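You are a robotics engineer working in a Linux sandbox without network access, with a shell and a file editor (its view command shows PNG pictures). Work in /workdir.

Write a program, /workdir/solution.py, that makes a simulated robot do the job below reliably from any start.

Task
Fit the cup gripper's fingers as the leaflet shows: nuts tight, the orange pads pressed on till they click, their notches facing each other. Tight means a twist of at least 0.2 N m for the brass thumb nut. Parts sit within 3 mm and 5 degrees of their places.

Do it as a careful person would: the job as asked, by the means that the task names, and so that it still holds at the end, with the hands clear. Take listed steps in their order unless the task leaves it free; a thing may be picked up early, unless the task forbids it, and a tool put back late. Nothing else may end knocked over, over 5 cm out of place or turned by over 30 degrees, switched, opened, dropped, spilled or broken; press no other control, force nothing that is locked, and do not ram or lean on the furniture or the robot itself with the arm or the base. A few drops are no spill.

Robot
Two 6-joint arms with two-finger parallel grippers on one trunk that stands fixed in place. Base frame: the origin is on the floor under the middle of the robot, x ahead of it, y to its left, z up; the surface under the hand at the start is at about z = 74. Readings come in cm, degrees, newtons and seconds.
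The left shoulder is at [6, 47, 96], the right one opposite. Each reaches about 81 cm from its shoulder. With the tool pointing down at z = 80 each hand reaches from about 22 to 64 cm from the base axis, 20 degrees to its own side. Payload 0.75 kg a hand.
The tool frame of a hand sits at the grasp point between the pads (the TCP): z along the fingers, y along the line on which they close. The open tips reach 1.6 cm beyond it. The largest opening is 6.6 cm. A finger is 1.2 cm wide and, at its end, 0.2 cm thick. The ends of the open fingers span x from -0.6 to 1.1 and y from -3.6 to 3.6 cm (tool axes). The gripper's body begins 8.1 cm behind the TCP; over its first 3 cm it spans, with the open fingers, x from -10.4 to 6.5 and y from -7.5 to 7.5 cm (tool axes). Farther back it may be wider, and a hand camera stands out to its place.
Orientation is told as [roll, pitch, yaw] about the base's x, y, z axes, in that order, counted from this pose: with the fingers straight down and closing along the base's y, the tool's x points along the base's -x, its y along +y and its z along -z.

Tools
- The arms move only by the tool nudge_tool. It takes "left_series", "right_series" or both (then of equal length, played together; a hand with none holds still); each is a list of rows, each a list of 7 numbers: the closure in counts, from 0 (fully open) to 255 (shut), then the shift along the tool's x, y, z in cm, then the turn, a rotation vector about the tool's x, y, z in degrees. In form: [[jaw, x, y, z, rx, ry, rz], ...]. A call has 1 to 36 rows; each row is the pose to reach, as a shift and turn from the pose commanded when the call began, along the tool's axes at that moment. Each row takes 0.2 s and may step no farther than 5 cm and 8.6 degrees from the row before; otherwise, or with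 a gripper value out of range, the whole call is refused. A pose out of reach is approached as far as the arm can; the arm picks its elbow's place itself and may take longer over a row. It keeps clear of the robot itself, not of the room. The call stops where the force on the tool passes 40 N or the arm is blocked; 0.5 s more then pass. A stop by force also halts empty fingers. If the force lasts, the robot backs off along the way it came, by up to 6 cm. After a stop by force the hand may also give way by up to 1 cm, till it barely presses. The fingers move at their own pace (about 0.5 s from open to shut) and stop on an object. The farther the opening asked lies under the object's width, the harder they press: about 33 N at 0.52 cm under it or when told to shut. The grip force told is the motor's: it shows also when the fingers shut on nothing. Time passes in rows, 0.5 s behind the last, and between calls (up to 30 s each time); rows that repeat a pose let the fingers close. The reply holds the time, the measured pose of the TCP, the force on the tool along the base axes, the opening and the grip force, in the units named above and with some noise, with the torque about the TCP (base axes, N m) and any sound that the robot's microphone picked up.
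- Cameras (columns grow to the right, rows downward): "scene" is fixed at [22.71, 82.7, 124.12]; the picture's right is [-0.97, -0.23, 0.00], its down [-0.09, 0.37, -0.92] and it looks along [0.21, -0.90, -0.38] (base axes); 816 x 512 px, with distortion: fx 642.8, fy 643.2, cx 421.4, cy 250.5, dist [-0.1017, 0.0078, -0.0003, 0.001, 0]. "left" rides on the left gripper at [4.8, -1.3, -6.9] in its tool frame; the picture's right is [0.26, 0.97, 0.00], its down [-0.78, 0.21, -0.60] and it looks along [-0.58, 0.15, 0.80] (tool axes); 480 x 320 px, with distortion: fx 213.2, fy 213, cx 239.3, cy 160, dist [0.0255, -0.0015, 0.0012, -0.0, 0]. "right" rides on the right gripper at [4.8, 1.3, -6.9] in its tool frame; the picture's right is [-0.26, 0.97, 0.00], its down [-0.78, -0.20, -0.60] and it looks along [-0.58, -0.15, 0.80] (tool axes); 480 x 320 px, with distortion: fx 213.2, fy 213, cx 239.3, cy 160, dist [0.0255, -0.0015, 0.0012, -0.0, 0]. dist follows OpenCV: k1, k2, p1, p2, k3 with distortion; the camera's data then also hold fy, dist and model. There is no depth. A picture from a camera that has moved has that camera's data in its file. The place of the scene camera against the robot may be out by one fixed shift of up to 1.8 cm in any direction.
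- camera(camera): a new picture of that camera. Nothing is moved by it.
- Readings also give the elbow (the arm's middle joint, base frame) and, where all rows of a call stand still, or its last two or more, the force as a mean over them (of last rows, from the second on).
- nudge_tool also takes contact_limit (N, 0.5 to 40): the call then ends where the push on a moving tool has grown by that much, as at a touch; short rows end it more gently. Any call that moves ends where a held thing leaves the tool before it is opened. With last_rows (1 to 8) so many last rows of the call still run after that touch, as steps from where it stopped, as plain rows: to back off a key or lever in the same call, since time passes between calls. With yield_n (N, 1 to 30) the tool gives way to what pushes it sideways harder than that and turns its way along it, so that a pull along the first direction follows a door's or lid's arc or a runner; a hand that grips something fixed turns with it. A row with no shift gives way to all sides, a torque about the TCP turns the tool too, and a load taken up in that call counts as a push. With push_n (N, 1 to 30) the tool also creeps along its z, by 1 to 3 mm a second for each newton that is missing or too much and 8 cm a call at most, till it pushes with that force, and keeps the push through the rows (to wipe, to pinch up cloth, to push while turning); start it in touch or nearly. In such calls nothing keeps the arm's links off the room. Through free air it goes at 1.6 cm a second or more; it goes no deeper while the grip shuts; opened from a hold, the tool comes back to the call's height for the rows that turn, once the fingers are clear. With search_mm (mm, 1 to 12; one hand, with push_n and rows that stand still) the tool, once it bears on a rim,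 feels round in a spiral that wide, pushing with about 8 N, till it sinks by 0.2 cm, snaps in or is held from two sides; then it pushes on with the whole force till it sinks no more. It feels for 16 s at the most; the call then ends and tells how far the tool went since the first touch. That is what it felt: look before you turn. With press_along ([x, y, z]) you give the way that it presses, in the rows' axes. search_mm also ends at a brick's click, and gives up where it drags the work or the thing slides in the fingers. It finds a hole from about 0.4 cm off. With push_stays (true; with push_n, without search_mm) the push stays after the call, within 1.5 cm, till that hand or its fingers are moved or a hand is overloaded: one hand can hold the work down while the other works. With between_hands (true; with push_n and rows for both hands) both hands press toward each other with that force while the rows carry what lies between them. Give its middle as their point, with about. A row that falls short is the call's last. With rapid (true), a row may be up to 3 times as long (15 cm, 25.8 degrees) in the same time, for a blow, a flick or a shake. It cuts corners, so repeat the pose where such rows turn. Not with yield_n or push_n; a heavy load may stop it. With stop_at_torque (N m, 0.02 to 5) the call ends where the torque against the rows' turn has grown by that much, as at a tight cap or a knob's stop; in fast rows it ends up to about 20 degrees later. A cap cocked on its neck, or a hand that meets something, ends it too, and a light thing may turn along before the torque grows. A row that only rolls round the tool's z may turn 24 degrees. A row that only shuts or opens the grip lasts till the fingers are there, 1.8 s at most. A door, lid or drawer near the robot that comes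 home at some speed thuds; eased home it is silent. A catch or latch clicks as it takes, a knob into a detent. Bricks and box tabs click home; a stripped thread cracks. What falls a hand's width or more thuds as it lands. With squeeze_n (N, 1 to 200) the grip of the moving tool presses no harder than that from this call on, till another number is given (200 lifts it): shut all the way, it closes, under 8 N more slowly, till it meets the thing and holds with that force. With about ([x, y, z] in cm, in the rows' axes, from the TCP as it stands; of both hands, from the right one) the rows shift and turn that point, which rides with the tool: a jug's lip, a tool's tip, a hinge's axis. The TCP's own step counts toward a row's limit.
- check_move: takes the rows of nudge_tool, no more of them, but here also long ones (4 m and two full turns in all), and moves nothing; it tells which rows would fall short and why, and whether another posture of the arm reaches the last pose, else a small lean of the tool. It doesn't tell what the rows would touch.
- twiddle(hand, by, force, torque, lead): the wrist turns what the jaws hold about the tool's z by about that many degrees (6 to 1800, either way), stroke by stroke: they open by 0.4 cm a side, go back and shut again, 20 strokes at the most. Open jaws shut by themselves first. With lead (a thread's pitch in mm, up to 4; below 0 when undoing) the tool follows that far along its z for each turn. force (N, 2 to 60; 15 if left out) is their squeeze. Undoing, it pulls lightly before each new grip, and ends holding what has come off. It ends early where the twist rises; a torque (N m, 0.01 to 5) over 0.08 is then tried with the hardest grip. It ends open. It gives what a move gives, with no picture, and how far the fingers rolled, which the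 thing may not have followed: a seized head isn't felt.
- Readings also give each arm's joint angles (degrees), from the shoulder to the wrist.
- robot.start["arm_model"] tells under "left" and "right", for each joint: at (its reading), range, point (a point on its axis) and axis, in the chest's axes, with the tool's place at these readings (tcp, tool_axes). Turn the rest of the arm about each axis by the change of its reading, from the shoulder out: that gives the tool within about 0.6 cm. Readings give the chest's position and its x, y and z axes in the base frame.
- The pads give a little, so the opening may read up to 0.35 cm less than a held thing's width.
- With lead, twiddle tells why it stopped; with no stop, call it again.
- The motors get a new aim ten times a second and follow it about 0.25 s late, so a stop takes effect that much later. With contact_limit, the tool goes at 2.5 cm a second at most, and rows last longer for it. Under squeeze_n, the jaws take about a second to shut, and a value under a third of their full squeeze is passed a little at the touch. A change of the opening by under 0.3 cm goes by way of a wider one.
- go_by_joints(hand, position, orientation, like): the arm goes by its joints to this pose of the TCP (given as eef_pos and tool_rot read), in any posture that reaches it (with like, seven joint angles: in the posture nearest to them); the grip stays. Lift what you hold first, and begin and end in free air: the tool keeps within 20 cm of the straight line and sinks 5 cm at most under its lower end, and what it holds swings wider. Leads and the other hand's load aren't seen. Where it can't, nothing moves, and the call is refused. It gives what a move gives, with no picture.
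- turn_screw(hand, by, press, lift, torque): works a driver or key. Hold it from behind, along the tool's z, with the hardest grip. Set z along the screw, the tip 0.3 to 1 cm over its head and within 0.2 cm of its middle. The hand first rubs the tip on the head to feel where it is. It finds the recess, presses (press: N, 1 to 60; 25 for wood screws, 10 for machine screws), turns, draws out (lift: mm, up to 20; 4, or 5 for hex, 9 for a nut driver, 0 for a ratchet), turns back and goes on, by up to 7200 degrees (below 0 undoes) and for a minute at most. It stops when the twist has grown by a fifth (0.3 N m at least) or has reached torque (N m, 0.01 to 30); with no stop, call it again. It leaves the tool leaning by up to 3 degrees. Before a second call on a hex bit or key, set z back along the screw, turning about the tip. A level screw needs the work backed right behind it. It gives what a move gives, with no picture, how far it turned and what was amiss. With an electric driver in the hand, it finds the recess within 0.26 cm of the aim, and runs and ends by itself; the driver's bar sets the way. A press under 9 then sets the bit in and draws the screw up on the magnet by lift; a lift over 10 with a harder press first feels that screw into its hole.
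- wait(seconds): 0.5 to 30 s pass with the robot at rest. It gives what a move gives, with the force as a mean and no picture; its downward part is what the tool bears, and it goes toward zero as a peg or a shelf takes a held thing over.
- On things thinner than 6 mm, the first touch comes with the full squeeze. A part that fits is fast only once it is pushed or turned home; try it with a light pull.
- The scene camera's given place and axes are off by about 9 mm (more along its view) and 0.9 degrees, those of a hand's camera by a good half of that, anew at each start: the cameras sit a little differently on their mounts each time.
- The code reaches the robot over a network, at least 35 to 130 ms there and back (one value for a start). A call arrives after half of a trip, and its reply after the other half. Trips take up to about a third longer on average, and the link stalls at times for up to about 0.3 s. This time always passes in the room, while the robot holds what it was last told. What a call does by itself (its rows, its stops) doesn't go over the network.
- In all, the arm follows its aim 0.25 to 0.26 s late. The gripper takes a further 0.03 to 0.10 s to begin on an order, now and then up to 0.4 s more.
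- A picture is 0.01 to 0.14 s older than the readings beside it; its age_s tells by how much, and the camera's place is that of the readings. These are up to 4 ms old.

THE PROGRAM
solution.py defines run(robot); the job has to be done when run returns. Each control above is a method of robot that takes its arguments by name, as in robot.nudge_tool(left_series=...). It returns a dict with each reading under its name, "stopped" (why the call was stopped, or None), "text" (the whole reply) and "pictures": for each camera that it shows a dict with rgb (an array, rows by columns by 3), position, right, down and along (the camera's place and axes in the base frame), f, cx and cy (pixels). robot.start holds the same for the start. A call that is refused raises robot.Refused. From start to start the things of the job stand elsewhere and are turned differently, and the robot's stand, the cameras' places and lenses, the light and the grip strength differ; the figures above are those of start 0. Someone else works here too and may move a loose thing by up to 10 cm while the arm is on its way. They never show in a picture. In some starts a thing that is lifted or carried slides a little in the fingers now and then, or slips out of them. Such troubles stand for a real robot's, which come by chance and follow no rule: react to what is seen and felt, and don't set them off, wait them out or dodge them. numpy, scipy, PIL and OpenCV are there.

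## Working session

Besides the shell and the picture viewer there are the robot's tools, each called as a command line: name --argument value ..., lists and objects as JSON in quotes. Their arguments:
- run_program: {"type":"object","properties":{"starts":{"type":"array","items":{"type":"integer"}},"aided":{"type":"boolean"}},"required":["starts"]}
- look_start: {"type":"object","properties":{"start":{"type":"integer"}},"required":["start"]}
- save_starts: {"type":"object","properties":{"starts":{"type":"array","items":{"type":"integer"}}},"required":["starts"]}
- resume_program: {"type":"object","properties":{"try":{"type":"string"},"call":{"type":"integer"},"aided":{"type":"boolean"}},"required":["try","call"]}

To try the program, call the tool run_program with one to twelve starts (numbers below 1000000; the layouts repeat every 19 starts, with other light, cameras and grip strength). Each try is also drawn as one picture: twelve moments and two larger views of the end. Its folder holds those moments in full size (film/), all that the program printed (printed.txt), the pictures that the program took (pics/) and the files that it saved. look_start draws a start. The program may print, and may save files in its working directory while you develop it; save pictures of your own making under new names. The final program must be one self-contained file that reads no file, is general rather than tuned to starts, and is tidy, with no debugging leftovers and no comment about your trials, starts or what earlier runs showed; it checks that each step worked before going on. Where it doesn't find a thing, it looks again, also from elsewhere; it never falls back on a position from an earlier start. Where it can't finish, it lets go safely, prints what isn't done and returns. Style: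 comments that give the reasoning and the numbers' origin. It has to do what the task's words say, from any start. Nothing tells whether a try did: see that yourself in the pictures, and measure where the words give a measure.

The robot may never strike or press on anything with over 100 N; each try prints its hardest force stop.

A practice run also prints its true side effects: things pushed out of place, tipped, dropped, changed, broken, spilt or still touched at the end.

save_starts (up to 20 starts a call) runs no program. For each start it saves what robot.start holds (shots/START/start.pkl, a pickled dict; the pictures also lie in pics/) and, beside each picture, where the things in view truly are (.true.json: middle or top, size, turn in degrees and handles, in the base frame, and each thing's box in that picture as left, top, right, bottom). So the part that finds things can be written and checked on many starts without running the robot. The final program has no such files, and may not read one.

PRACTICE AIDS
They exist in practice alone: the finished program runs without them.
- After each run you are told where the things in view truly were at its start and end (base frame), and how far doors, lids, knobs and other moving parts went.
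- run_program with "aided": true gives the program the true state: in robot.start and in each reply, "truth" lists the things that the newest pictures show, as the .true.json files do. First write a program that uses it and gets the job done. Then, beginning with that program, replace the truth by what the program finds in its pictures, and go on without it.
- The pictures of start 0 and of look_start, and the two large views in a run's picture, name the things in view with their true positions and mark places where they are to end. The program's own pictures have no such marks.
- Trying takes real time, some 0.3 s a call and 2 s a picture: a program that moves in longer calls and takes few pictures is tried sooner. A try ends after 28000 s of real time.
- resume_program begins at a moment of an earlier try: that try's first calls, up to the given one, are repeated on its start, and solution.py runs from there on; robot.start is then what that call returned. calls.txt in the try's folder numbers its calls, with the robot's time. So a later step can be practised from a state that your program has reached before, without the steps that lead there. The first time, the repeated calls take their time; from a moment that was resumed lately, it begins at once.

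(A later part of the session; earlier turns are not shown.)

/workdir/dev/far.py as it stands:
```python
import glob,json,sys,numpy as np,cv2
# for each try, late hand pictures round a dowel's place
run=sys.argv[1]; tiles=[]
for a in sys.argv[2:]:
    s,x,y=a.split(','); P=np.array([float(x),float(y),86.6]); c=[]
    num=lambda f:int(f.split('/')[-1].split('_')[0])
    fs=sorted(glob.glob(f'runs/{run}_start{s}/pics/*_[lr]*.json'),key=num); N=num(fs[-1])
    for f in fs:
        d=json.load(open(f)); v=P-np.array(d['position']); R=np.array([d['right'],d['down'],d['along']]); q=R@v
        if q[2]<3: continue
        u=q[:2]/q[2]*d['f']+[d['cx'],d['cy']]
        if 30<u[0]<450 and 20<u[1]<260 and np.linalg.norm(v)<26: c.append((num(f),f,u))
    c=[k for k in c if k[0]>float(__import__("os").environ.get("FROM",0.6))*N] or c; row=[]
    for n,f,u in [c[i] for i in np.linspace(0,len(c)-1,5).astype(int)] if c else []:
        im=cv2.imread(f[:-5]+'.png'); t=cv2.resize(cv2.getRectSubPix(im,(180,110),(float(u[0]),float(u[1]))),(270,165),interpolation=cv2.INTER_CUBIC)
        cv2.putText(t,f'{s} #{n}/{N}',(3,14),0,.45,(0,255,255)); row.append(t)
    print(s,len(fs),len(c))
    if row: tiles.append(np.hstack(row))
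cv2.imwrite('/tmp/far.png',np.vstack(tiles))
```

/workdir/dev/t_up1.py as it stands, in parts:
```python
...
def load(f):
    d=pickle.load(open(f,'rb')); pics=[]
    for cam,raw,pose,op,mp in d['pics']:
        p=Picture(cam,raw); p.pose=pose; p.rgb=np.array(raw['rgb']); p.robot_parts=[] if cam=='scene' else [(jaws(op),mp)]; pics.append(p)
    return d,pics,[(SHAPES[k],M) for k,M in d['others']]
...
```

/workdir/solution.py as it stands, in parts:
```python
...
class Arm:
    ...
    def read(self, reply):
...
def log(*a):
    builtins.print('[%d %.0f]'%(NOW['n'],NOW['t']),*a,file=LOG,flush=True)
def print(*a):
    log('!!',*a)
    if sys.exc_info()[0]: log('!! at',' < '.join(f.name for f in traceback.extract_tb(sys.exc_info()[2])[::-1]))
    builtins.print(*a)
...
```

```bash
cd /workdir; cp dev/old/solution_035.py solution.py; cat dev/audit.py; python3 dev/audit.py 036
```

```text
# per try: snaps heard, tightening evidence, largest forces, troubles
import sys,glob,re,pickle
import numpy as np
for d in sorted(glob.glob('/workdir/runs/%s_*'%sys.argv[1])):
    L=open(d+'/log.txt').read().split('\n'); R=pickle.load(open(d+'/rec.pkl','rb'))
    heard=[str(o['heard']) for n,k,o in R if o.get('heard')]
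    out=[]; cur=None
    for l in L:
        if '= tighten ' in l: cur=[]
        m=re.search(r'stroke ([\d.]+) (True|False) (\d+) deg \[(.*)\]',l)
        if m and cur is not None: cur.append((float(m[1]),m[2][0],re.findall(r'\(([\d.]+), (-?[\d.]+)\)',m[4])))
        if '= tightened' in l:
            i=max(i for i,c in enumerate(cur) if c[0]==.15); y=[float(c[2][0][1]) for c in cur[i:] if c[2]]
            out.append(''.join(c[1] for c in cur[i:])+(' %+.0f'%((y[-1]-y[0]+180)%360-180) if y else ''))
    F=max(np.linalg.norm(o[h+'_ft_force']) for n,k,o in R for h in('left','right') if h+'_ft_force' in o)
    G=max(o[h+'_grasp_force'] for n,k,o in R for h in('left','right') if h+'_grasp_force' in o)
    print(d.split('_')[-1],'snaps',sum('snap' in h for h in heard),'other',[h[:25] for h in heard if 'snap' not in h],'nuts',out,'Fmax %.0f grip %.0f'%(F,G),L[-2].split('] ')[-1])
start1019 snaps 2 other [] nuts ['TFTFTT -4', 'TFFFFT -13'] Fmax 14 grip 34 real 1192 s cpu 168 s mem 265
start108 snaps 2 other [] nuts ['TFFFFT -4', 'TFFFFT -1'] Fmax 13 grip 34 real 1037 s cpu 125 s mem 266
start109 snaps 2 other [] nuts ['TFFFFT -10', 'TFFTFT -3'] Fmax 14 grip 32 real 1389 s cpu 151 s mem 258
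start111 snaps 2 other [] nuts ['TTTTTT -14', 'TTFTFT -12'] Fmax 14 grip 34 real 1587 s cpu 214 s mem 257
start112 snaps 2 other [] nuts ['TFFFFT -2', 'TFFFFT -9'] Fmax 17 grip 34 real 1143 s cpu 141 s mem 258
start113 snaps 2 other [] nuts ['TFFFFT -7', 'TFFFFFFT +0'] Fmax 12 grip 24 real 1546 s cpu 176 s mem 256
start114 snaps 2 other [] nuts ['TFFFFT +0', 'TFFFFT -1'] Fmax 14 grip 22 real 1229 s cpu 153 s mem 256
start115 snaps 2 other [] nuts ['TFTFFT -9', 'TFFFFT -6'] Fmax 24 grip 28 real 1446 s cpu 186 s mem 259
start116 snaps 2 other [] nuts ['TFFFFT -5', 'TFFFFT -2'] Fmax 15 grip 34 real 1068 s cpu 131 s mem 254
start129 snaps 2 other [] nuts ['TFFFFT -1', 'TFFFFT -7'] Fmax 20 grip 24 real 1242 s cpu 137 s mem 247
```

```bash
cd /workdir; grep -h "stroke\|= tight\|= swing\|pic r.*nu" runs/036_start1019/log.txt | cut -c1-170 | tail -70
```

```text
[228 380] = tighten nut  [45.46 -8.1  86.75] [  0.    0.  135.2] TRUE [45.3, -8.0, 86.7] -168.0 0
[228 380] = swing right lean 0 307.5
[243 409]     stroke 0.15 False 300 deg [(86.7, -107.0)]
[252 424]     stroke 0.15 False 300 deg [(86.5, -49.0)]
[261 438]     stroke 0.15 False 300 deg [(86.4, 10.0)]
[270 451]     stroke 0.15 False 300 deg [(86.3, 70.0)]
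[279 465]     stroke 0.15 False 300 deg [(86.2, 129.0)]
[288 478]     stroke 0.15 False 300 deg [(86.1, -171.0)]
[297 491]     stroke 0.15 False 300 deg [(86.0, -111.0)]
[302 498]     stroke 0.15 True 82 deg [(86.0, 160.0)]
[309 505]     stroke 0.4 False 38 deg [(86.0, 157.0)]
[314 511]     stroke 0.4 True 38 deg [(86.0, 157.0)]
[321 518]     stroke 0.4 False 38 deg [(86.0, 157.0)]
[326 524]     stroke 0.4 True 38 deg [(86.0, 156.0)]
[332 530]     stroke 0.2 True 8 deg [(86.0, 156.0)]
[334 532] = tightened nut  [45.5  -8.13 86.  ] [  0.1   0.  135.2] TRUE [45.3, -8.0, 86.0] 156.0 0 0.10189323022324004
[365 577] = tighten nut  [45.39 13.9  86.75] [ -0.   -0.  150.2] TRUE [45.3, 14.0, 86.7] -57.0 0
[365 577] = swing left lean 0 307.5
[379 602]     stroke 0.15 False 300 deg [(86.6, 5.0)]
[389 616]     stroke 0.15 False 300 deg [(86.5, 67.0)]
[398 631]     stroke 0.15 False 300 deg [(86.4, 129.0)]
[407 645]     stroke 0.15 False 300 deg [(86.3, -168.0)]
[416 659]     stroke 0.15 False 300 deg [(86.2, -107.0)]
[425 674]     stroke 0.15 False 300 deg [(86.1, -46.0)]
[434 689]     stroke 0.15 False 300 deg [(86.0, 15.0)]
[439 696]     stroke 0.15 True 82 deg [(86.0, -66.0)]
[446 704]     stroke 0.4 False 38 deg [(86.0, -77.0)]
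[452 710]     stroke 0.4 False 38 deg [(86.0, -78.0)]
[458 717]     stroke 0.4 False 38 deg [(86.0, -79.0)]
[464 724]     stroke 0.4 False 38 deg [(86.0, -79.0)]
[469 728]     stroke 0.2 True 8 deg [(86.0, -79.0)]
[471 730] = tightened nut  [45.38 13.9  86.06] [ -0.2   0.5 150.2] TRUE [45.3, 14.0, 86.0] -79.0 0 0.16293065667380802
```

```bash
cd /workdir; md5sum solution.py dev/old/solution_035.py; python3 - <<'E'
import glob,re,numpy as np
h=[];miss=[]
for f in sorted(glob.glob('runs/0[23]*_start*/log.txt')):
    run=f.split('/')[1]
    if int(run[:3])<26: continue
    L=open(f).read().split('\n'); inside=False
    for l in L:
        if '= tighten ' in l: inside=True
        if '= tightened' in l:
            inside=False
            try: h.append((float(l.split()[-1]),run))
            except ValueError: pass
        if inside and '!! Trying' in l: miss.append((run,l[:100])); inside=False
v=np.array([x for x,_ in h]); print(len(v),np.percentile(v,[0,5,25,50,75,95,99,100]).round(2)); print(sorted(h)[-6:]); print(*miss,sep='\n')
E
grep -n "pic" runs/036_start1019/log.txt | awk -F'[][]' '{split($2,a," "); if (a[1]>228 && a[1]<335) print}' | cut -c1-150
```

```text
a1b83fd889cbf9256f879ca8b3f634d2  solution.py
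a1b83fd889cbf9256f879ca8b3f634d2  dev/old/solution_035.py
84 [-0.03  0.    0.07  0.11  0.15  0.19  0.2   0.2 ]
[(0.18453128138745, '030_start67'), (0.1899758324652936, '030_start59'), (0.1901298708442738, '036_start113'), (0.19167483370739546, '036_start108'), (0.19575753805246165, '030_start64'), (0.1994618030755504, '028_start50')]

339:[232 392]   pic r bo:265/0.78/0.9/0.7
350:[243 409]   pic r bo:232/0.59/1.1/0.8
360:[252 424]   pic r bo:239/0.60/1.1/0.9
370:[261 438]   pic r bo:231/0.62/1.1/0.9
380:[270 451]   pic r bo:249/0.59/1.1/1.2
390:[279 465]   pic r bo:242/0.65/1.1/1.0
400:[288 478]   pic r bo:242/0.61/1.1/1.1
410:[297 491]   pic r bo:251/0.65/1.1/1.2
416:[302 498]   pic r bo:236/0.66/1.2/0.9
424:[309 505]   pic r bo:249/0.63/1.1/1.0
430:[314 511]   pic r bo:238/0.64/1.1/1.4
438:[321 518]   pic r bo:250/0.67/1.1/1.1
444:[326 524]   pic r bo:238/0.63/1.1/1.3
451:[332 530]   pic r bo:235/0.61/0.8/0.9
454:[334 532]   pic r bo:214/0.78/0.7/1.0 fi:20/0.45/0.4/0.7
457:[334 532] = pick left nut  [25.71  8.31 74.84] [-0.  0. -0.] TRUE [25.6, 8.5, 74.8] -4.0 0 cost 0.9 pinch [0.  0.  1.1] 2.66 lean 8 skew 0 station
```

```bash
cd /workdir; for s in 1019 109 111 113 115 116; do echo "--- $s"; grep -h -B6 "!! Trying" runs/036_start$s/log.txt | grep -v nudge | cut -c1-200; done
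```

```text
--- 1019
[177 302]   pic r bo:16/0.72/2.1/0.5
[179 307]   pic r NU:69/0.03/6.3/1.7 NU:68/0.03/7.5/1.5
[179 307] = confirm False nut  [ 45.13 -25.4   74.77] [-0.1  0.1 -0. ]
[179 307] = forget nut  [ 45.13 -25.4   74.77] [-0.1  0.1 -0. ]
[179 307] !! Trying again, since something may have been moved
--- 109
[79 182]   pic r bo:281/0.91/0.9/1.0 nu:53/0.39/0.5/1.1
[81 184]   pic r bo:244/0.77/1.3/3.4 nu:56/0.28/0.6/1.2 DO:28/0.93/0.8/0.6
[81 184] = confirm False nut  [ 43.84 -12.65  74.8 ] [-0.  -0.1  0. ] TRUE [43.0, -12.1, 74.8] 13.0 0
[81 184] = forget nut  [ 43.84 -12.65  74.8 ] [-0.  -0.1  0. ] TRUE [43.0, -12.1, 74.8] 13.0 0
[81 184] !! Trying again, since something may have been moved
--- 111
[101 198]   pic r bo:37/0.87/0.9/0.8 FI:217/0.85/2.0/1.4
[101 198]     held finger right [ 41.04 -10.55  81.97] [-0.9  1.  13.2] TRUE [41.2, -10.7, 82.0] 13.0 1 in hand [-0.53  4.14  1.97] [ 0.71 -0.01 -0.71]
[101 198] = insert finger [55.14 -4.59 83.95]
[102 200] !! Trying again, since stopped in row 11 (right hand): the held thing left the tool; the commanded pose is now the measured one
--
[643 1147]   pic l bo:136/0.80/0.8/1.4 PA:69/0.80/0.4/0.3 PA:69/0.81/3.5/0.3
[643 1147] = confirm True pad  [31.78  1.26 75.5 ] [ 0.6  0.3 47.9] TRUE [32.0, 1.1, 75.5] 48.0 0
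[643 1147] !! Trying again, since something may have been moved
--
[652 1168]   pic r 
[655 1176]   pic r bo:375/0.64/0.5/0.9
[655 1176] = confirm False pad  [36.02 -9.29 75.51] [ -0.1   0.6 -60.3]
[655 1176] = forget pad  [36.02 -9.29 75.51] [ -0.1   0.6 -60.3]
[655 1176] !! Trying again, since the pad is not where it was
--- 113
[361 659]   pic r bo:242/0.74/0.8/1.0
[363 665]   pic r bo:97/0.81/0.6/0.3
[363 665] = confirm False nut  [ 49.48 -19.7   74.76] [-0.1 -0.3  0. ]
[363 665] = forget nut  [ 49.48 -19.7   74.76] [-0.1 -0.3  0. ]
[363 665] !! Trying again, since something may have been moved
--- 115
[598 996]   pic l bo:370/0.78/0.6/2.8 PA:45/0.08/5.6/6.7 PA:75/0.05/7.5/4.2
[600 1000]   pic l bo:18/0.77/1.1/1.0 PA:68/0.45/6.5/12.8
[600 1000] = confirm False pad  [30.74  0.48 75.53] [  0.1  -0.2 120.5]
[600 1000] = forget pad  [30.74  0.48 75.53] [  0.1  -0.2 120.5]
[600 1000] !! Trying again, since something may have been moved
--- 116
[289 470]   pic r bo:258/0.79/0.6/1.8 NU:34/0.97/0.3/0.4
[289 470] = confirm True pad  [ 38.27 -15.72  75.49] [   0.    -0.3 -130.7] TRUE [38.2, -15.9, 75.5] -131.0 0
[289 470] !! Trying again, since something may have been moved
```

```bash
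cd /workdir; python3 - <<'E'
import glob,json,cv2,numpy as np
num=lambda f:int(f.split('/')[-1].split('_')[0])
fs=[f for f in sorted(glob.glob('runs/035_start1019/pics/*_right.json'),key=num) if 345<num(f)<546]
for f in fs: print(num(f),json.load(open(f))['position'],end=' | ')
t=[]
for n in (415,425,430,439,447,455,488,490,493,495,497,506,512,519,543):
    im=cv2.imread(f'runs/035_start1019/pics/{n}_right.png')
    im=cv2.resize(im[40:220,130:370] if n not in(493,495,497) else im[20:200,110:350],None,fx=1.2,fy=1.2,interpolation=cv2.INTER_CUBIC); cv2.putText(im,str(n),(2,14),0,.5,(0,255,255)); t.append(im)
cv2.imwrite('/tmp/n1019.png',np.vstack([np.hstack(t[i:i+5]) for i in range(0,15,5)]))
E
```

```text
348 [41.6, -11.39, 100.86] | 351 [50.54, -9.09, 99.48] | 362 [50.52, -9.07, 94.2] | 373 [50.58, -9.06, 93.75] | 386 [50.36, -8.75, 93.83] | 396 [50.44, -8.82, 93.8] | 406 [50.45, -8.91, 93.75] | 415 [50.46, -8.88, 93.69] | 425 [50.53, -9.02, 93.54] | 430 [50.88, -9.3, 93.57] | 439 [50.37, -8.72, 93.54] | 447 [50.11, -8.32, 98.21] | 455 [50.34, -8.85, 93.77] | 460 [50.61, -9.14, 93.59] | 467 [50.54, -9.01, 93.64] | 476 [50.62, -9.16, 93.62] | 483 [50.56, -9.03, 93.59] | 488 [50.39, -8.83, 93.58] | 490 [50.4, -8.74, 99.33] | 493 [53.37, -21.32, 95.26] | 495 [33.02, -19.74, 99.75] | 497 [33.0, 2.39, 102.54] | 500 [31.57, 1.03, 98.77] | 502 [44.42, -23.64, 102.27] | 506 [50.27, -8.16, 99.22] | 512 [50.16, -8.43, 93.93] | 519 [50.26, -8.25, 94.15] | 525 [50.26, -8.25, 94.2] | 531 [50.15, -8.24, 93.86] | 538 [50.26, -8.35, 94.12] | 543 [50.15, -8.3, 93.86] | 545 [50.14, -8.16, 99.82] | 
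```

View /tmp/n1019.png

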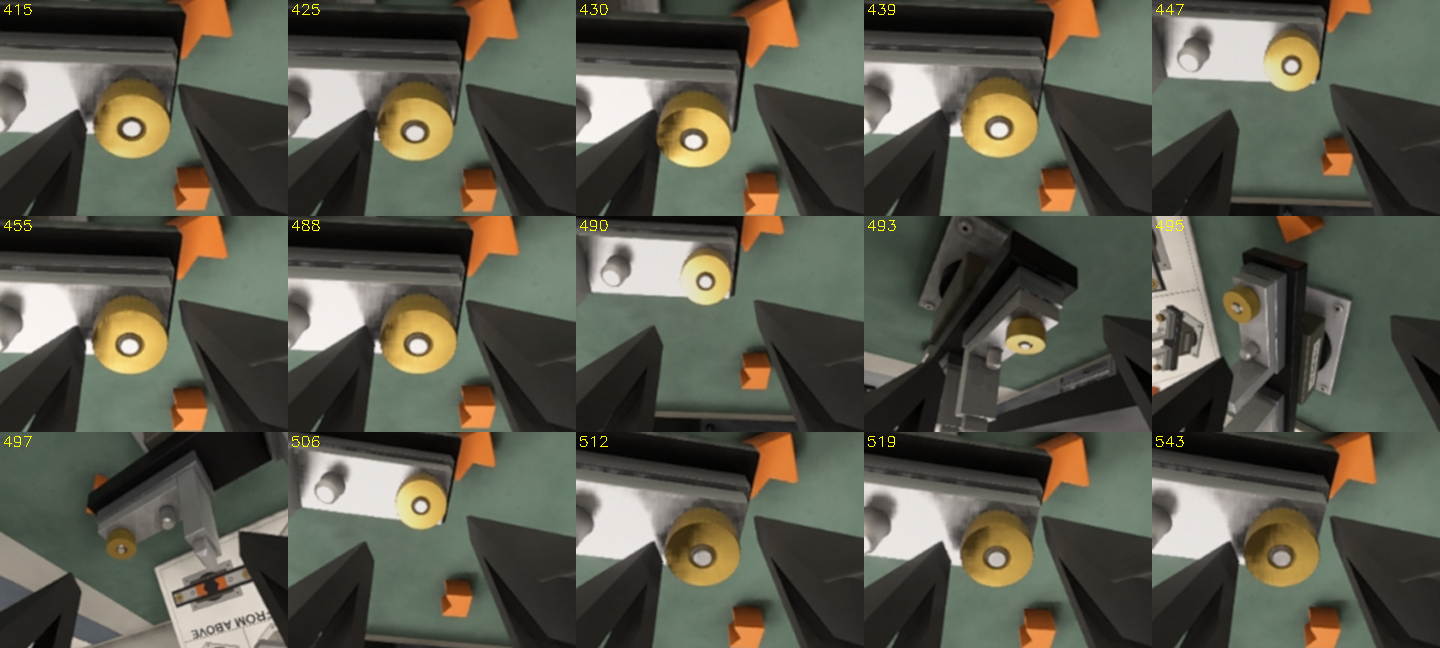

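run_program --starts '[1020,1021,1022,1023,1024,1025,1026,1027,1028,1029]'

```text
start 1020: the program ran to its end; ended at 817 s after 514 calls; force stops 0; side effects: none; picture: runs/037_start1020/film.png
truly, at the start (base frame, cm): steel dowel middle [54.0, 15.4, 76.2], turned 136.0 degrees; gripper finger middle [40.6, -32.9, 78.0], turned 147.0 degrees; steel dowel middle [26.0, 7.0, 76.2], turned -50.0 degrees; gripper finger middle [34.8, 9.3, 78.0], turned -156.0 degrees; brass thumb nut middle [34.5, -20.9, 74.8], turned -19.0 degrees; finger pad middle [35.6, -13.0, 75.5], turned -124.0 degrees; brass thumb nut middle [24.4, 11.8, 74.8], turned 88.0 degrees; finger pad middle [30.6, 25.3, 75.5], turned 7.0 degrees; dowel block middle [41.8, 19.5, 75.1], turned -90.0 degrees; leaflet middle [67.7, -12.6, 87.3], turned -95.0 degrees
truly, at the end (base frame, cm): steel dowel middle [45.3, 4.2, 84.6], turned 127.0 degrees; gripper finger middle [45.3, -9.7, 88.0], turned -90.0 degrees; gripper finger middle [45.3, 5.7, 88.0], turned 90.0 degrees; brass thumb nut middle [45.3, -13.0, 86.0], turned -73.0 degrees; finger pad middle [45.3, -5.1, 92.1], turned -90.0 degrees; brass thumb nut middle [45.3, 9.0, 86.0], turned 178.0 degrees; finger pad middle [45.3, 1.1, 92.1], turned 90.0 degrees; scrap tray middle [41.3, -58.0, 75.6], turned -90.0 degrees
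Trying again, since something may have been moved
Done: dowels and fingers seated, nuts tightened, pads clicked on.

start 1021: the program ran to its end; ended at 1160 s after 654 calls; force stops 0; side effects: none; picture: runs/037_start1021/film.png
truly, at the start (base frame, cm): steel dowel middle [51.5, 19.9, 76.2], turned -21.0 degrees; gripper finger middle [44.6, -1.0, 78.0], turned 94.0 degrees; steel dowel middle [34.2, -3.9, 76.2], turned 18.0 degrees; gripper finger middle [33.9, -21.6, 78.0], turned -95.0 degrees; brass thumb nut middle [47.7, 7.7, 74.8], turned 135.0 degrees; finger pad middle [50.8, -35.4, 75.5], turned 102.0 degrees; brass thumb nut middle [43.0, -12.1, 74.8], turned 13.0 degrees; finger pad middle [40.2, 8.8, 75.5], turned -95.0 degrees; dowel block middle [51.8, 14.5, 75.1], turned -90.0 degrees
truly, at the end (base frame, cm): steel dowel middle [55.3, -0.8, 84.6], turned 34.0 degrees; gripper finger middle [55.4, 0.7, 88.0], turned 90.0 degrees; steel dowel middle [55.3, -13.2, 84.6], turned -11.0 degrees; gripper finger middle [55.4, -14.7, 88.0], turned -90.0 degrees; brass thumb nut middle [55.3, 4.0, 86.0], turned 162.0 degrees; finger pad middle [55.4, -3.9, 92.1], turned 90.0 degrees; brass thumb nut middle [55.3, -18.0, 86.0], turned -44.0 degrees; finger pad middle [55.4, -10.1, 92.1], turned -90.0 degrees; red coupler middle [54.4, 46.5, 74.9], turned 0.0 degrees
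Trying again, since something may have been moved
Done: dowels and fingers seated, nuts tightened, pads clicked on.

start 1022: the program ran to its end; ended at 969 s after 584 calls; force stops 0; side effects: none; picture: runs/037_start1022/film.png
truly, at the start (base frame, cm): steel dowel middle [30.8, 23.7, 76.2], turned -49.0 degrees; gripper finger middle [35.5, -6.7, 78.0], turned 59.0 degrees; steel dowel middle [45.4, -5.1, 77.0], turned -5.0 degrees; gripper finger middle [38.6, 7.9, 78.0], turned -69.0 degrees; brass thumb nut middle [44.9, -21.4, 74.8], turned -149.0 degrees; finger pad middle [28.4, -26.1, 75.5], turned -133.0 degrees; brass thumb nut middle [46.5, -15.1, 74.8], turned 98.0 degrees; finger pad middle [52.2, 27.4, 75.5], turned -134.0 degrees; dowel block middle [46.8, 19.5, 75.1], turned -90.0 degrees
truly, at the end (base frame, cm): steel dowel middle [50.3, 4.2, 84.6], turned 97.0 degrees; gripper finger middle [50.3, -9.7, 88.0], turned -91.0 degrees; steel dowel middle [50.3, -8.2, 84.6], turned 36.0 degrees; gripper finger middle [50.3, 5.8, 88.0], turned 90.0 degrees; brass thumb nut middle [50.3, -13.0, 86.0], turned -122.0 degrees; finger pad middle [50.4, -5.2, 92.1], turned -91.0 degrees; brass thumb nut middle [50.3, 9.0, 86.0], turned 4.0 degrees; finger pad middle [50.3, 1.3, 92.1], turned 90.0 degrees; red coupler middle [49.4, 51.5, 74.9], turned 0.0 degrees; scrap tray middle [46.3, -58.0, 75.6], turned -90.0 degrees
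Trying again, since something may have been moved
Done: dowels and fingers seated, nuts tightened, pads clicked on.

start 1023: the program ran to its end; ended at 1274 s after 703 calls; force stops 0; side effects: none; picture: runs/037_start1023/film.png
truly, at the start (base frame, cm): steel dowel middle [40.4, 24.4, 76.2], turned 134.0 degrees; gripper finger middle [41.4, -9.3, 78.0], turned 13.0 degrees; steel dowel middle [41.1, 30.8, 76.2], turned 83.0 degrees; gripper finger middle [40.6, 14.7, 78.0], turned -124.0 degrees; brass thumb nut middle [56.4, -17.8, 74.8], turned -169.0 degrees; finger pad middle [40.6, -2.1, 75.5], turned 23.0 degrees; brass thumb nut middle [44.7, -19.9, 74.8], turned 23.0 degrees; finger pad middle [32.0, 1.1, 75.5], turned 48.0 degrees; dowel block middle [51.8, 24.5, 75.1], turned -90.0 degrees
truly, at the end (base frame, cm): steel dowel middle [55.3, 9.2, 84.6], turned -97.0 degrees; gripper finger middle [55.2, -4.8, 88.0], turned -90.0 degrees; gripper finger middle [55.4, 10.7, 88.0], turned 90.0 degrees; brass thumb nut middle [55.3, 14.0, 86.0], turned 76.0 degrees; finger pad middle [55.3, -0.2, 92.1], turned -91.0 degrees; brass thumb nut middle [55.3, -8.0, 86.0], turned -120.0 degrees; finger pad middle [55.4, 6.2, 92.1], turned 90.0 degrees; scrap tray middle [51.3, -53.0, 75.6], turned -90.0 degrees
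Trying again, since stopped in row 9 (right hand): the held thing left the tool; the commanded pose is now the measured one
Trying again, since stopped in row 16 (right hand): the held thing left the tool; the commanded pose is now the measured one
Done: dowels and fingers seated, nuts tightened, pads clicked on.

start 1024: the program ran to its end; ended at 757 s after 522 calls; force stops 0; side effects: none; picture: runs/037_start1024/film.png
truly, at the start (base frame, cm): steel dowel middle [38.7, 6.1, 76.2], turned 154.0 degrees; gripper finger middle [28.5, -11.7, 78.0], turned 114.0 degrees; steel dowel middle [44.4, 28.2, 76.2], turned 72.0 degrees; gripper finger middle [26.9, 15.1, 78.0], turned -169.0 degrees; brass thumb nut middle [33.1, -1.3, 74.8], turned 179.0 degrees; finger pad middle [45.4, -26.3, 75.5], turned -66.0 degrees; brass thumb nut middle [25.8, -24.1, 74.8], turned -124.0 degrees; finger pad middle [58.7, 21.6, 75.5], turned -173.0 degrees; dowel block middle [41.8, 14.5, 75.1], turned -90.0 degrees
truly, at the end (base frame, cm): steel dowel middle [45.3, -13.2, 84.6], turned 178.0 degrees; gripper finger middle [45.3, -14.7, 88.0], turned -90.0 degrees; steel dowel middle [45.3, -0.8, 84.6], turned 9.0 degrees; gripper finger middle [45.4, 0.7, 88.0], turned 90.0 degrees; brass thumb nut middle [45.3, 4.0, 86.0], turned 171.0 degrees; finger pad middle [45.3, -10.2, 92.1], turned -91.0 degrees; brass thumb nut middle [45.3, -18.0, 86.0], turned -101.0 degrees; finger pad middle [45.4, -3.8, 92.1], turned 90.0 degrees; red coupler middle [44.4, 46.5, 74.9], turned 0.0 degrees; scrap tray middle [41.3, -63.0, 75.6], turned -90.0 degrees
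Done: dowels and fingers seated, nuts tightened, pads clicked on.

start 1025: the program ran to its end; ended at 1148 s after 680 calls; force stops 0; side effects: none; picture: runs/037_start1025/film.png
truly, at the start (base frame, cm): steel dowel middle [36.1, 12.3, 76.2], turned -112.0 degrees; gripper finger middle [44.0, 7.1, 78.0], turned -47.0 degrees; steel dowel middle [46.5, -4.2, 76.2], turned 125.0 degrees; gripper finger middle [63.7, 30.3, 78.0], turned 154.0 degrees; brass thumb nut middle [49.5, -20.1, 74.8], turned 10.0 degrees; finger pad middle [42.6, -9.1, 75.5], turned 130.0 degrees; brass thumb nut middle [38.2, -17.8, 74.8], turned -133.0 degrees; finger pad middle [32.4, -2.1, 75.5], turned -141.0 degrees; dowel block middle [51.8, 24.5, 75.1], turned -90.0 degrees
truly, at the end (base frame, cm): steel dowel middle [55.3, 9.2, 84.6], turned -79.0 degrees; gripper finger middle [55.3, -4.7, 88.0], turned -91.0 degrees; steel dowel middle [55.3, -3.2, 84.6], turned 117.0 degrees; gripper finger middle [55.3, 10.7, 88.0], turned 90.0 degrees; brass thumb nut middle [55.3, 14.0, 86.0], turned 41.0 degrees; finger pad middle [55.3, 6.1, 92.1], turned 90.0 degrees; brass thumb nut middle [55.3, -8.0, 86.0], turned -47.0 degrees; finger pad middle [55.3, -0.1, 92.1], turned -90.0 degrees; scrap tray middle [51.3, -53.0, 75.6], turned -90.0 degrees; red coupler middle [54.4, 56.5, 74.9], turned 0.0 degrees
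Trying again, since the nut has slipped out
Done: dowels and fingers seated, nuts tightened, pads clicked on.

start 1026: the program ran to its end; ended at 953 s after 551 calls; force stops 0; side effects: none; picture: runs/037_start1026/film.png
truly, at the start (base frame, cm): steel dowel middle [56.5, 24.5, 76.2], turned 107.0 degrees; gripper finger middle [35.0, 27.6, 78.0], turned 105.0 degrees; steel dowel middle [28.2, 16.4, 76.2], turned -146.0 degrees; gripper finger middle [31.1, -4.3, 78.0], turned 0.0 degrees; brass thumb nut middle [41.1, -18.3, 74.8], turned 63.0 degrees; finger pad middle [41.5, 11.0, 75.5], turned -42.0 degrees; brass thumb nut middle [49.0, -19.9, 74.8], turned 39.0 degrees; finger pad middle [60.4, 6.0, 75.5], turned 147.0 degrees; dowel block middle [46.8, 19.5, 75.1], turned -90.0 degrees
truly, at the end (base frame, cm): steel dowel middle [50.3, 4.2, 84.6], turned 92.0 degrees; gripper finger middle [50.3, 5.8, 88.0], turned 90.0 degrees; steel dowel middle [50.3, -8.1, 84.6], turned 99.0 degrees; gripper finger middle [50.3, -9.6, 88.0], turned -90.0 degrees; brass thumb nut middle [50.3, -13.0, 86.0], turned 14.0 degrees; finger pad middle [50.4, -5.1, 92.1], turned -91.0 degrees; brass thumb nut middle [50.3, 9.0, 86.0], turned -55.0 degrees; finger pad middle [50.2, 1.2, 92.1], turned 90.0 degrees; scrap tray middle [46.3, -58.0, 75.6], turned -90.0 degrees
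Done: dowels and fingers seated, nuts tightened, pads clicked on.

start 1027: the program ran to its end; ended at 1146 s after 648 calls; force stops 0; side effects: none; picture: runs/037_start1027/film.png
truly, at the start (base frame, cm): steel dowel middle [42.4, -2.5, 76.2], turned -83.0 degrees; gripper finger middle [34.4, -1.5, 78.0], turned -86.0 degrees; steel dowel middle [32.6, 32.9, 76.2], turned 15.0 degrees; gripper finger middle [54.6, -3.7, 78.0], turned 2.0 degrees; brass thumb nut middle [54.9, 21.1, 74.8], turned -117.0 degrees; finger pad middle [43.3, -19.6, 75.5], turned -100.0 degrees; brass thumb nut middle [36.9, 28.3, 74.8], turned 177.0 degrees; finger pad middle [27.6, 3.0, 75.5], turned 29.0 degrees; dowel block middle [41.8, 34.5, 75.1], turned -90.0 degrees
truly, at the end (base frame, cm): gripper finger middle [45.2, 5.2, 88.0], turned -91.0 degrees; steel dowel middle [45.3, 19.2, 84.6], turned 14.0 degrees; gripper finger middle [45.3, 20.7, 88.0], turned 90.0 degrees; brass thumb nut middle [45.3, 24.0, 86.0], turned 154.0 degrees; finger pad middle [45.3, 16.1, 92.1], turned 90.0 degrees; brass thumb nut middle [45.3, 2.0, 86.0], turned -91.0 degrees; finger pad middle [45.3, 9.8, 92.1], turned -90.0 degrees; scrap tray middle [41.3, -43.0, 75.6], turned -90.0 degrees; dowel block middle [41.8, 34.5, 75.1], turned -90.0 degrees
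Trying again, since stopped in row 9 (left hand): the held thing left the tool; the commanded pose is now the measured one
Done: dowels and fingers seated, nuts tightened, pads clicked on.

start 1028: the program ran to its end; ended at 852 s after 515 calls; force stops 0; side effects: none; picture: runs/037_start1028/film.png
truly, at the start (base frame, cm): steel dowel middle [36.4, -5.5, 76.2], turned 74.0 degrees; gripper finger middle [31.1, -27.3, 78.0], turned -179.0 degrees; steel dowel middle [37.6, 6.4, 74.6], turned -96.0 degrees; gripper finger middle [50.2, -20.3, 78.0], turned -49.0 degrees; brass thumb nut middle [30.7, -4.6, 74.8], turned 110.0 degrees; finger pad middle [38.2, -15.9, 75.5], turned -131.0 degrees; brass thumb nut middle [23.7, -6.7, 74.8], turned 66.0 degrees; finger pad middle [32.2, 15.2, 75.5], turned 101.0 degrees; dowel block middle [41.8, 19.5, 75.1], turned -90.0 degrees; leaflet middle [69.0, -9.2, 87.3], turned -89.0 degrees
truly, at the end (base frame, cm): steel dowel middle [45.3, -8.2, 84.6], turned 72.0 degrees; gripper finger middle [45.3, 5.9, 88.0], turned 90.0 degrees; steel dowel middle [45.3, 4.3, 84.6], turned 59.0 degrees; gripper finger middle [45.3, -9.7, 88.0], turned -90.0 degrees; brass thumb nut middle [45.3, 9.0, 86.0], turned 124.0 degrees; finger pad middle [45.3, -5.1, 92.1], turned -90.0 degrees; brass thumb nut middle [45.3, -13.0, 86.0], turned -92.0 degrees; finger pad middle [45.3, 1.3, 92.1], turned 91.0 degrees; red coupler middle [44.4, 51.5, 74.9], turned 0.0 degrees
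Trying again, since the nut has slipped out
Done: dowels and fingers seated, nuts tightened, pads clicked on.

start 1029: the program ran to its end; ended at 961 s after 578 calls; force stops 0; side effects: none; picture: runs/037_start1029/film.png
truly, at the start (base frame, cm): steel dowel middle [43.5, -15.0, 76.2], turned -140.0 degrees; gripper finger middle [45.8, -33.4, 78.0], turned -29.0 degrees; steel dowel middle [59.6, 26.3, 76.2], turned -134.0 degrees; gripper finger middle [35.6, -20.2, 78.0], turned 1.0 degrees; brass thumb nut middle [34.5, -11.7, 74.8], turned 47.0 degrees; finger pad middle [36.2, 4.7, 75.5], turned -119.0 degrees; brass thumb nut middle [27.6, -12.0, 74.8], turned -100.0 degrees; finger pad middle [39.0, 10.9, 75.5], turned 139.0 degrees; dowel block middle [46.8, 19.5, 75.1], turned -90.0 degrees
truly, at the end (base frame, cm): gripper finger middle [50.3, -9.7, 88.0], turned -90.0 degrees; steel dowel middle [50.3, 4.2, 84.6], turned -168.0 degrees; gripper finger middle [50.4, 5.8, 88.0], turned 90.0 degrees; brass thumb nut middle [50.3, 9.0, 86.0], turned -47.0 degrees; finger pad middle [50.3, -5.2, 92.1], turned -90.0 degrees; brass thumb nut middle [50.3, -13.0, 86.0], turned 43.0 degrees; finger pad middle [50.4, 1.2, 92.1], turned 91.0 degrees; scrap tray middle [46.3, -58.0, 75.6], turned -90.0 degrees
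Trying again, since the nut is not where it was
Done: dowels and fingers seated, nuts tightened, pads clicked on.
```

```bash
cd /workdir; md5sum solution.py dev/old/solution_035.py runs/035_start1010/solution.py runs/037_start1029/solution.py; python3 dev/unused.py; grep -n -i "open(\|pickle\|truth\|imwrite\|import os\|trial\|debug" solution.py
FROM=0.35 python3 dev/far.py 037 1020,45.3,-8.2 1023,55.3,-3.2 1027,45.3,6.8 1029,50.3,-8.2
python3 - <<'E'
import glob,cv2,numpy as np
num=lambda f:int(f.split('/')[-1].split('_')[0])
for s in (1023,1025,1027,1028):
    fs=[f for f in sorted(glob.glob(f'runs/037_start{s}/pics/*_[lr]*.png'),key=num) if num(f)>30]
    t=[]
    for f in fs:
        im=cv2.resize(cv2.imread(f),(132,88),interpolation=cv2.INTER_AREA); cv2.putText(im,f.split('/')[-1][:5],(2,11),0,.38,(0,255,255)); t.append(im)
    t+=[t[0]*0]*(-len(t)%13)
    cv2.imwrite(f'/tmp/r{s}.png',np.vstack([np.hstack(t[i:i+13]) for i in range(0,len(t),13)]))
E
```

```text
a1b83fd889cbf9256f879ca8b3f634d2  solution.py
a1b83fd889cbf9256f879ca8b3f634d2  dev/old/solution_035.py
a1b83fd889cbf9256f879ca8b3f634d2  runs/035_start1010/solution.py
a1b83fd889cbf9256f879ca8b3f634d2  runs/037_start1029/solution.py
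unused def run
longest [125, 125, 126, 127, 127, 128, 130, 130] 0
1020 139 27
1023 197 37
1027 175 47
1029 160 29
```

View /tmp/far.png

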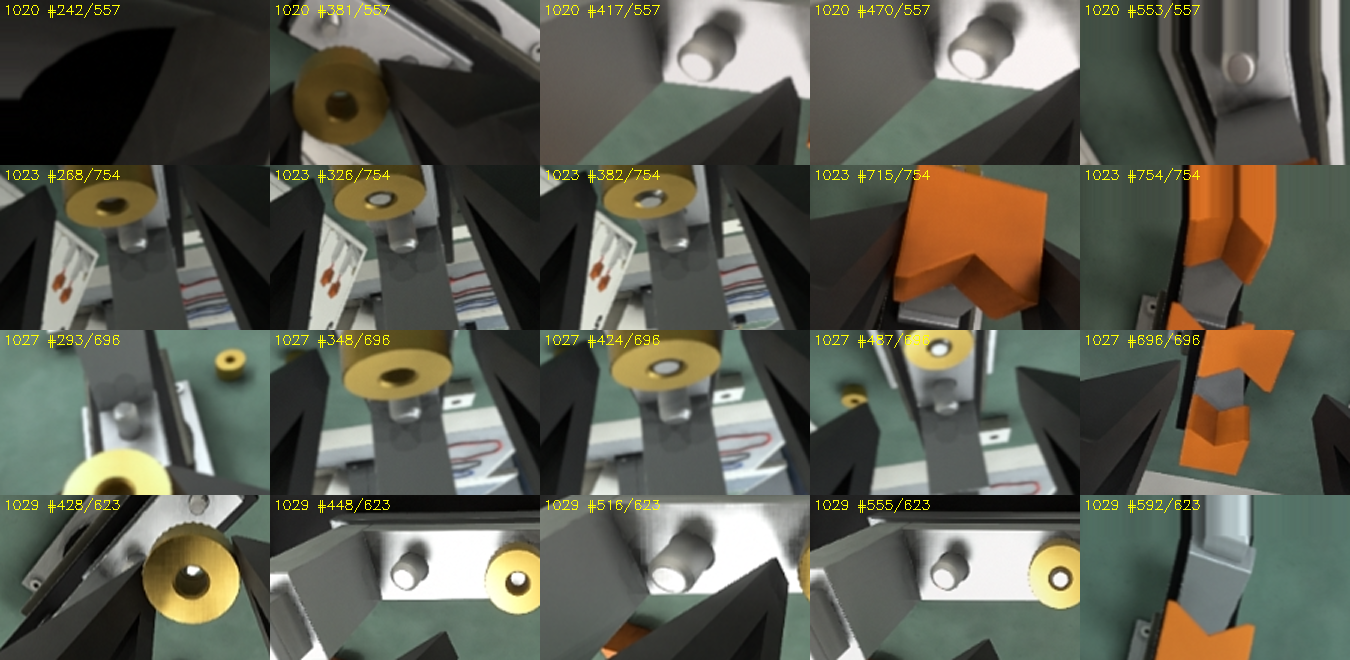

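View /tmp/r1023.png

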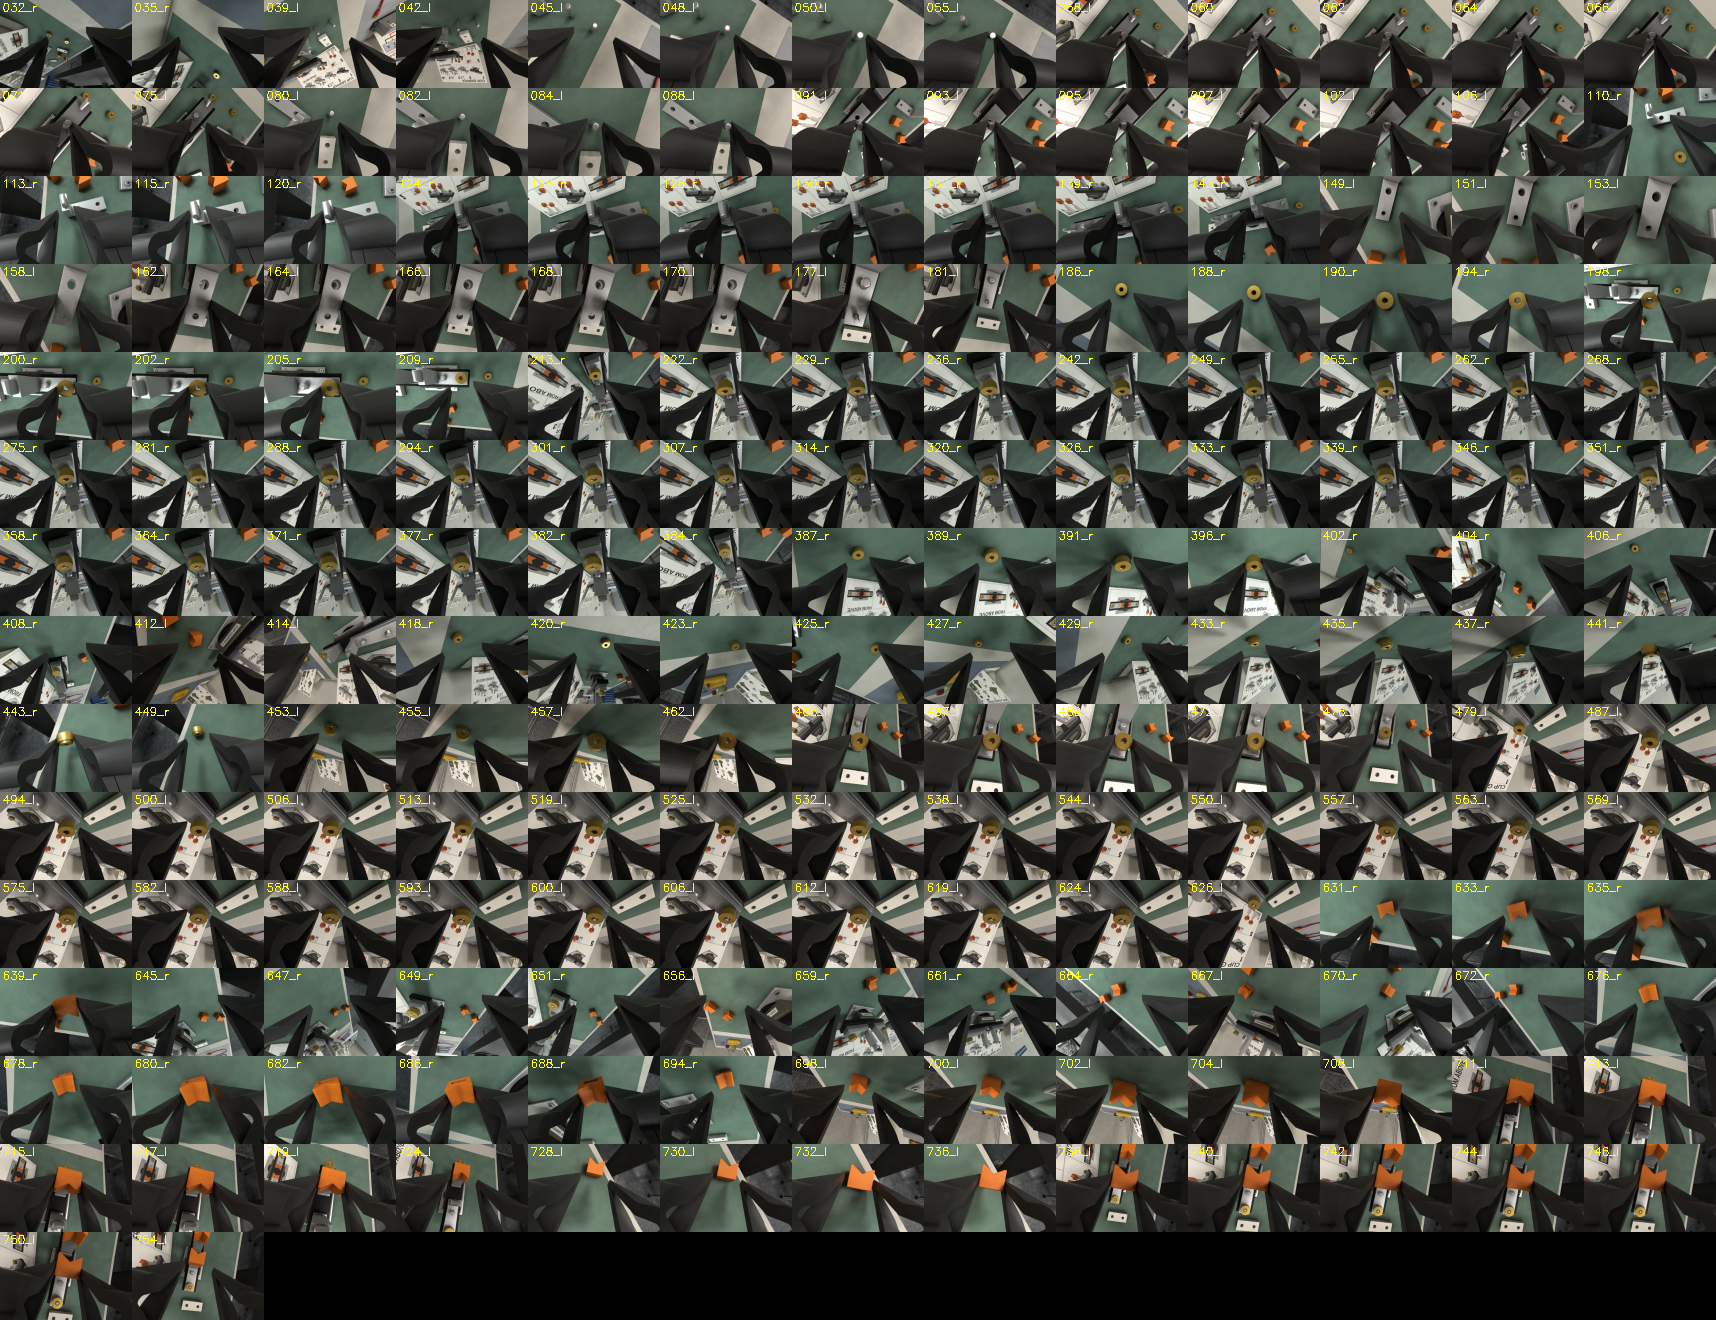

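View /tmp/r1027.png

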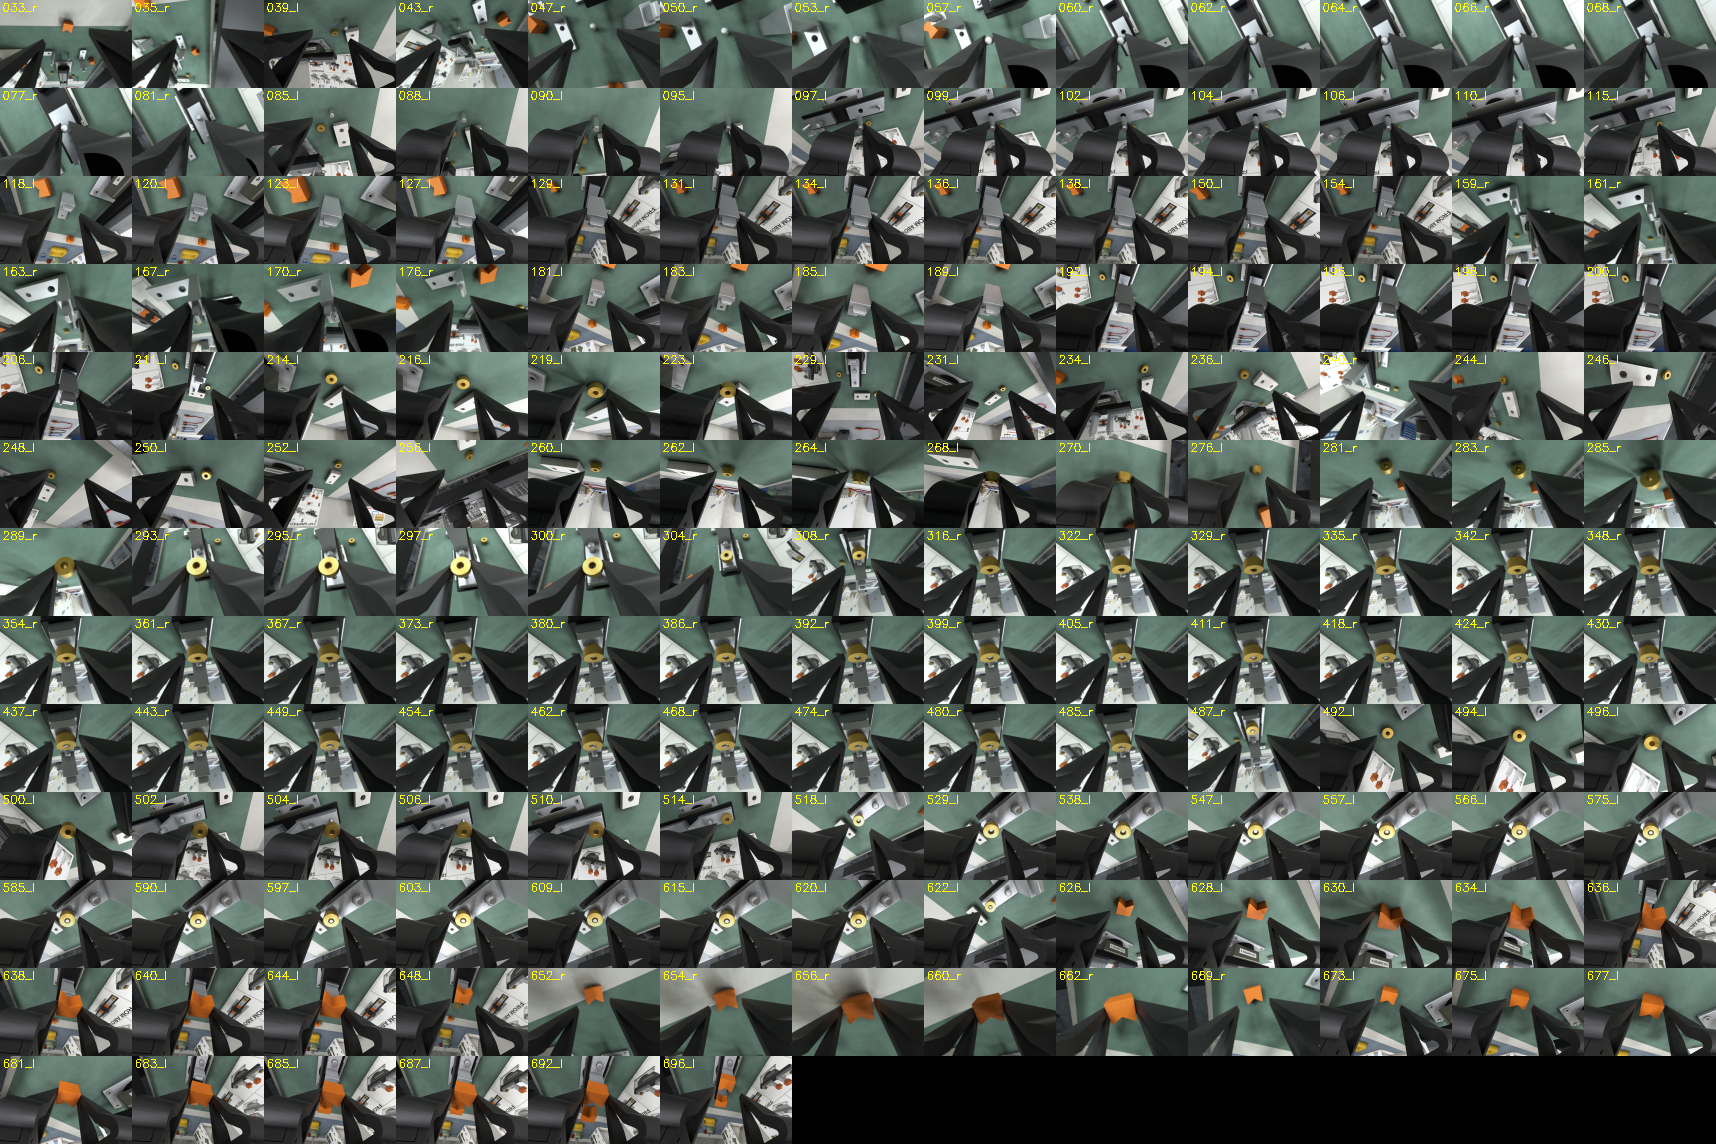

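```bash
cd /workdir; python3 - <<'E'
import glob,cv2,numpy as np
num=lambda f:int(f.split('/')[-1].split('_')[0])
for s in (1025,1028,1029):
    fs=[f for f in sorted(glob.glob(f'runs/037_start{s}/pics/*_[lr]*.png'),key=num) if num(f)>170]
    t=[]
    for f in fs:
        im=cv2.resize(cv2.imread(f),(132,88),interpolation=cv2.INTER_AREA); cv2.putText(im,f.split('/')[-1][:5],(2,11),0,.38,(0,255,255)); t.append(im)
    t+=[t[0]*0]*(-len(t)%13)
    cv2.imwrite(f'/tmp/r{s}.png',np.vstack([np.hstack(t[i:i+13]) for i in range(0,len(t),13)]))
E
```

```text
(no output)
```

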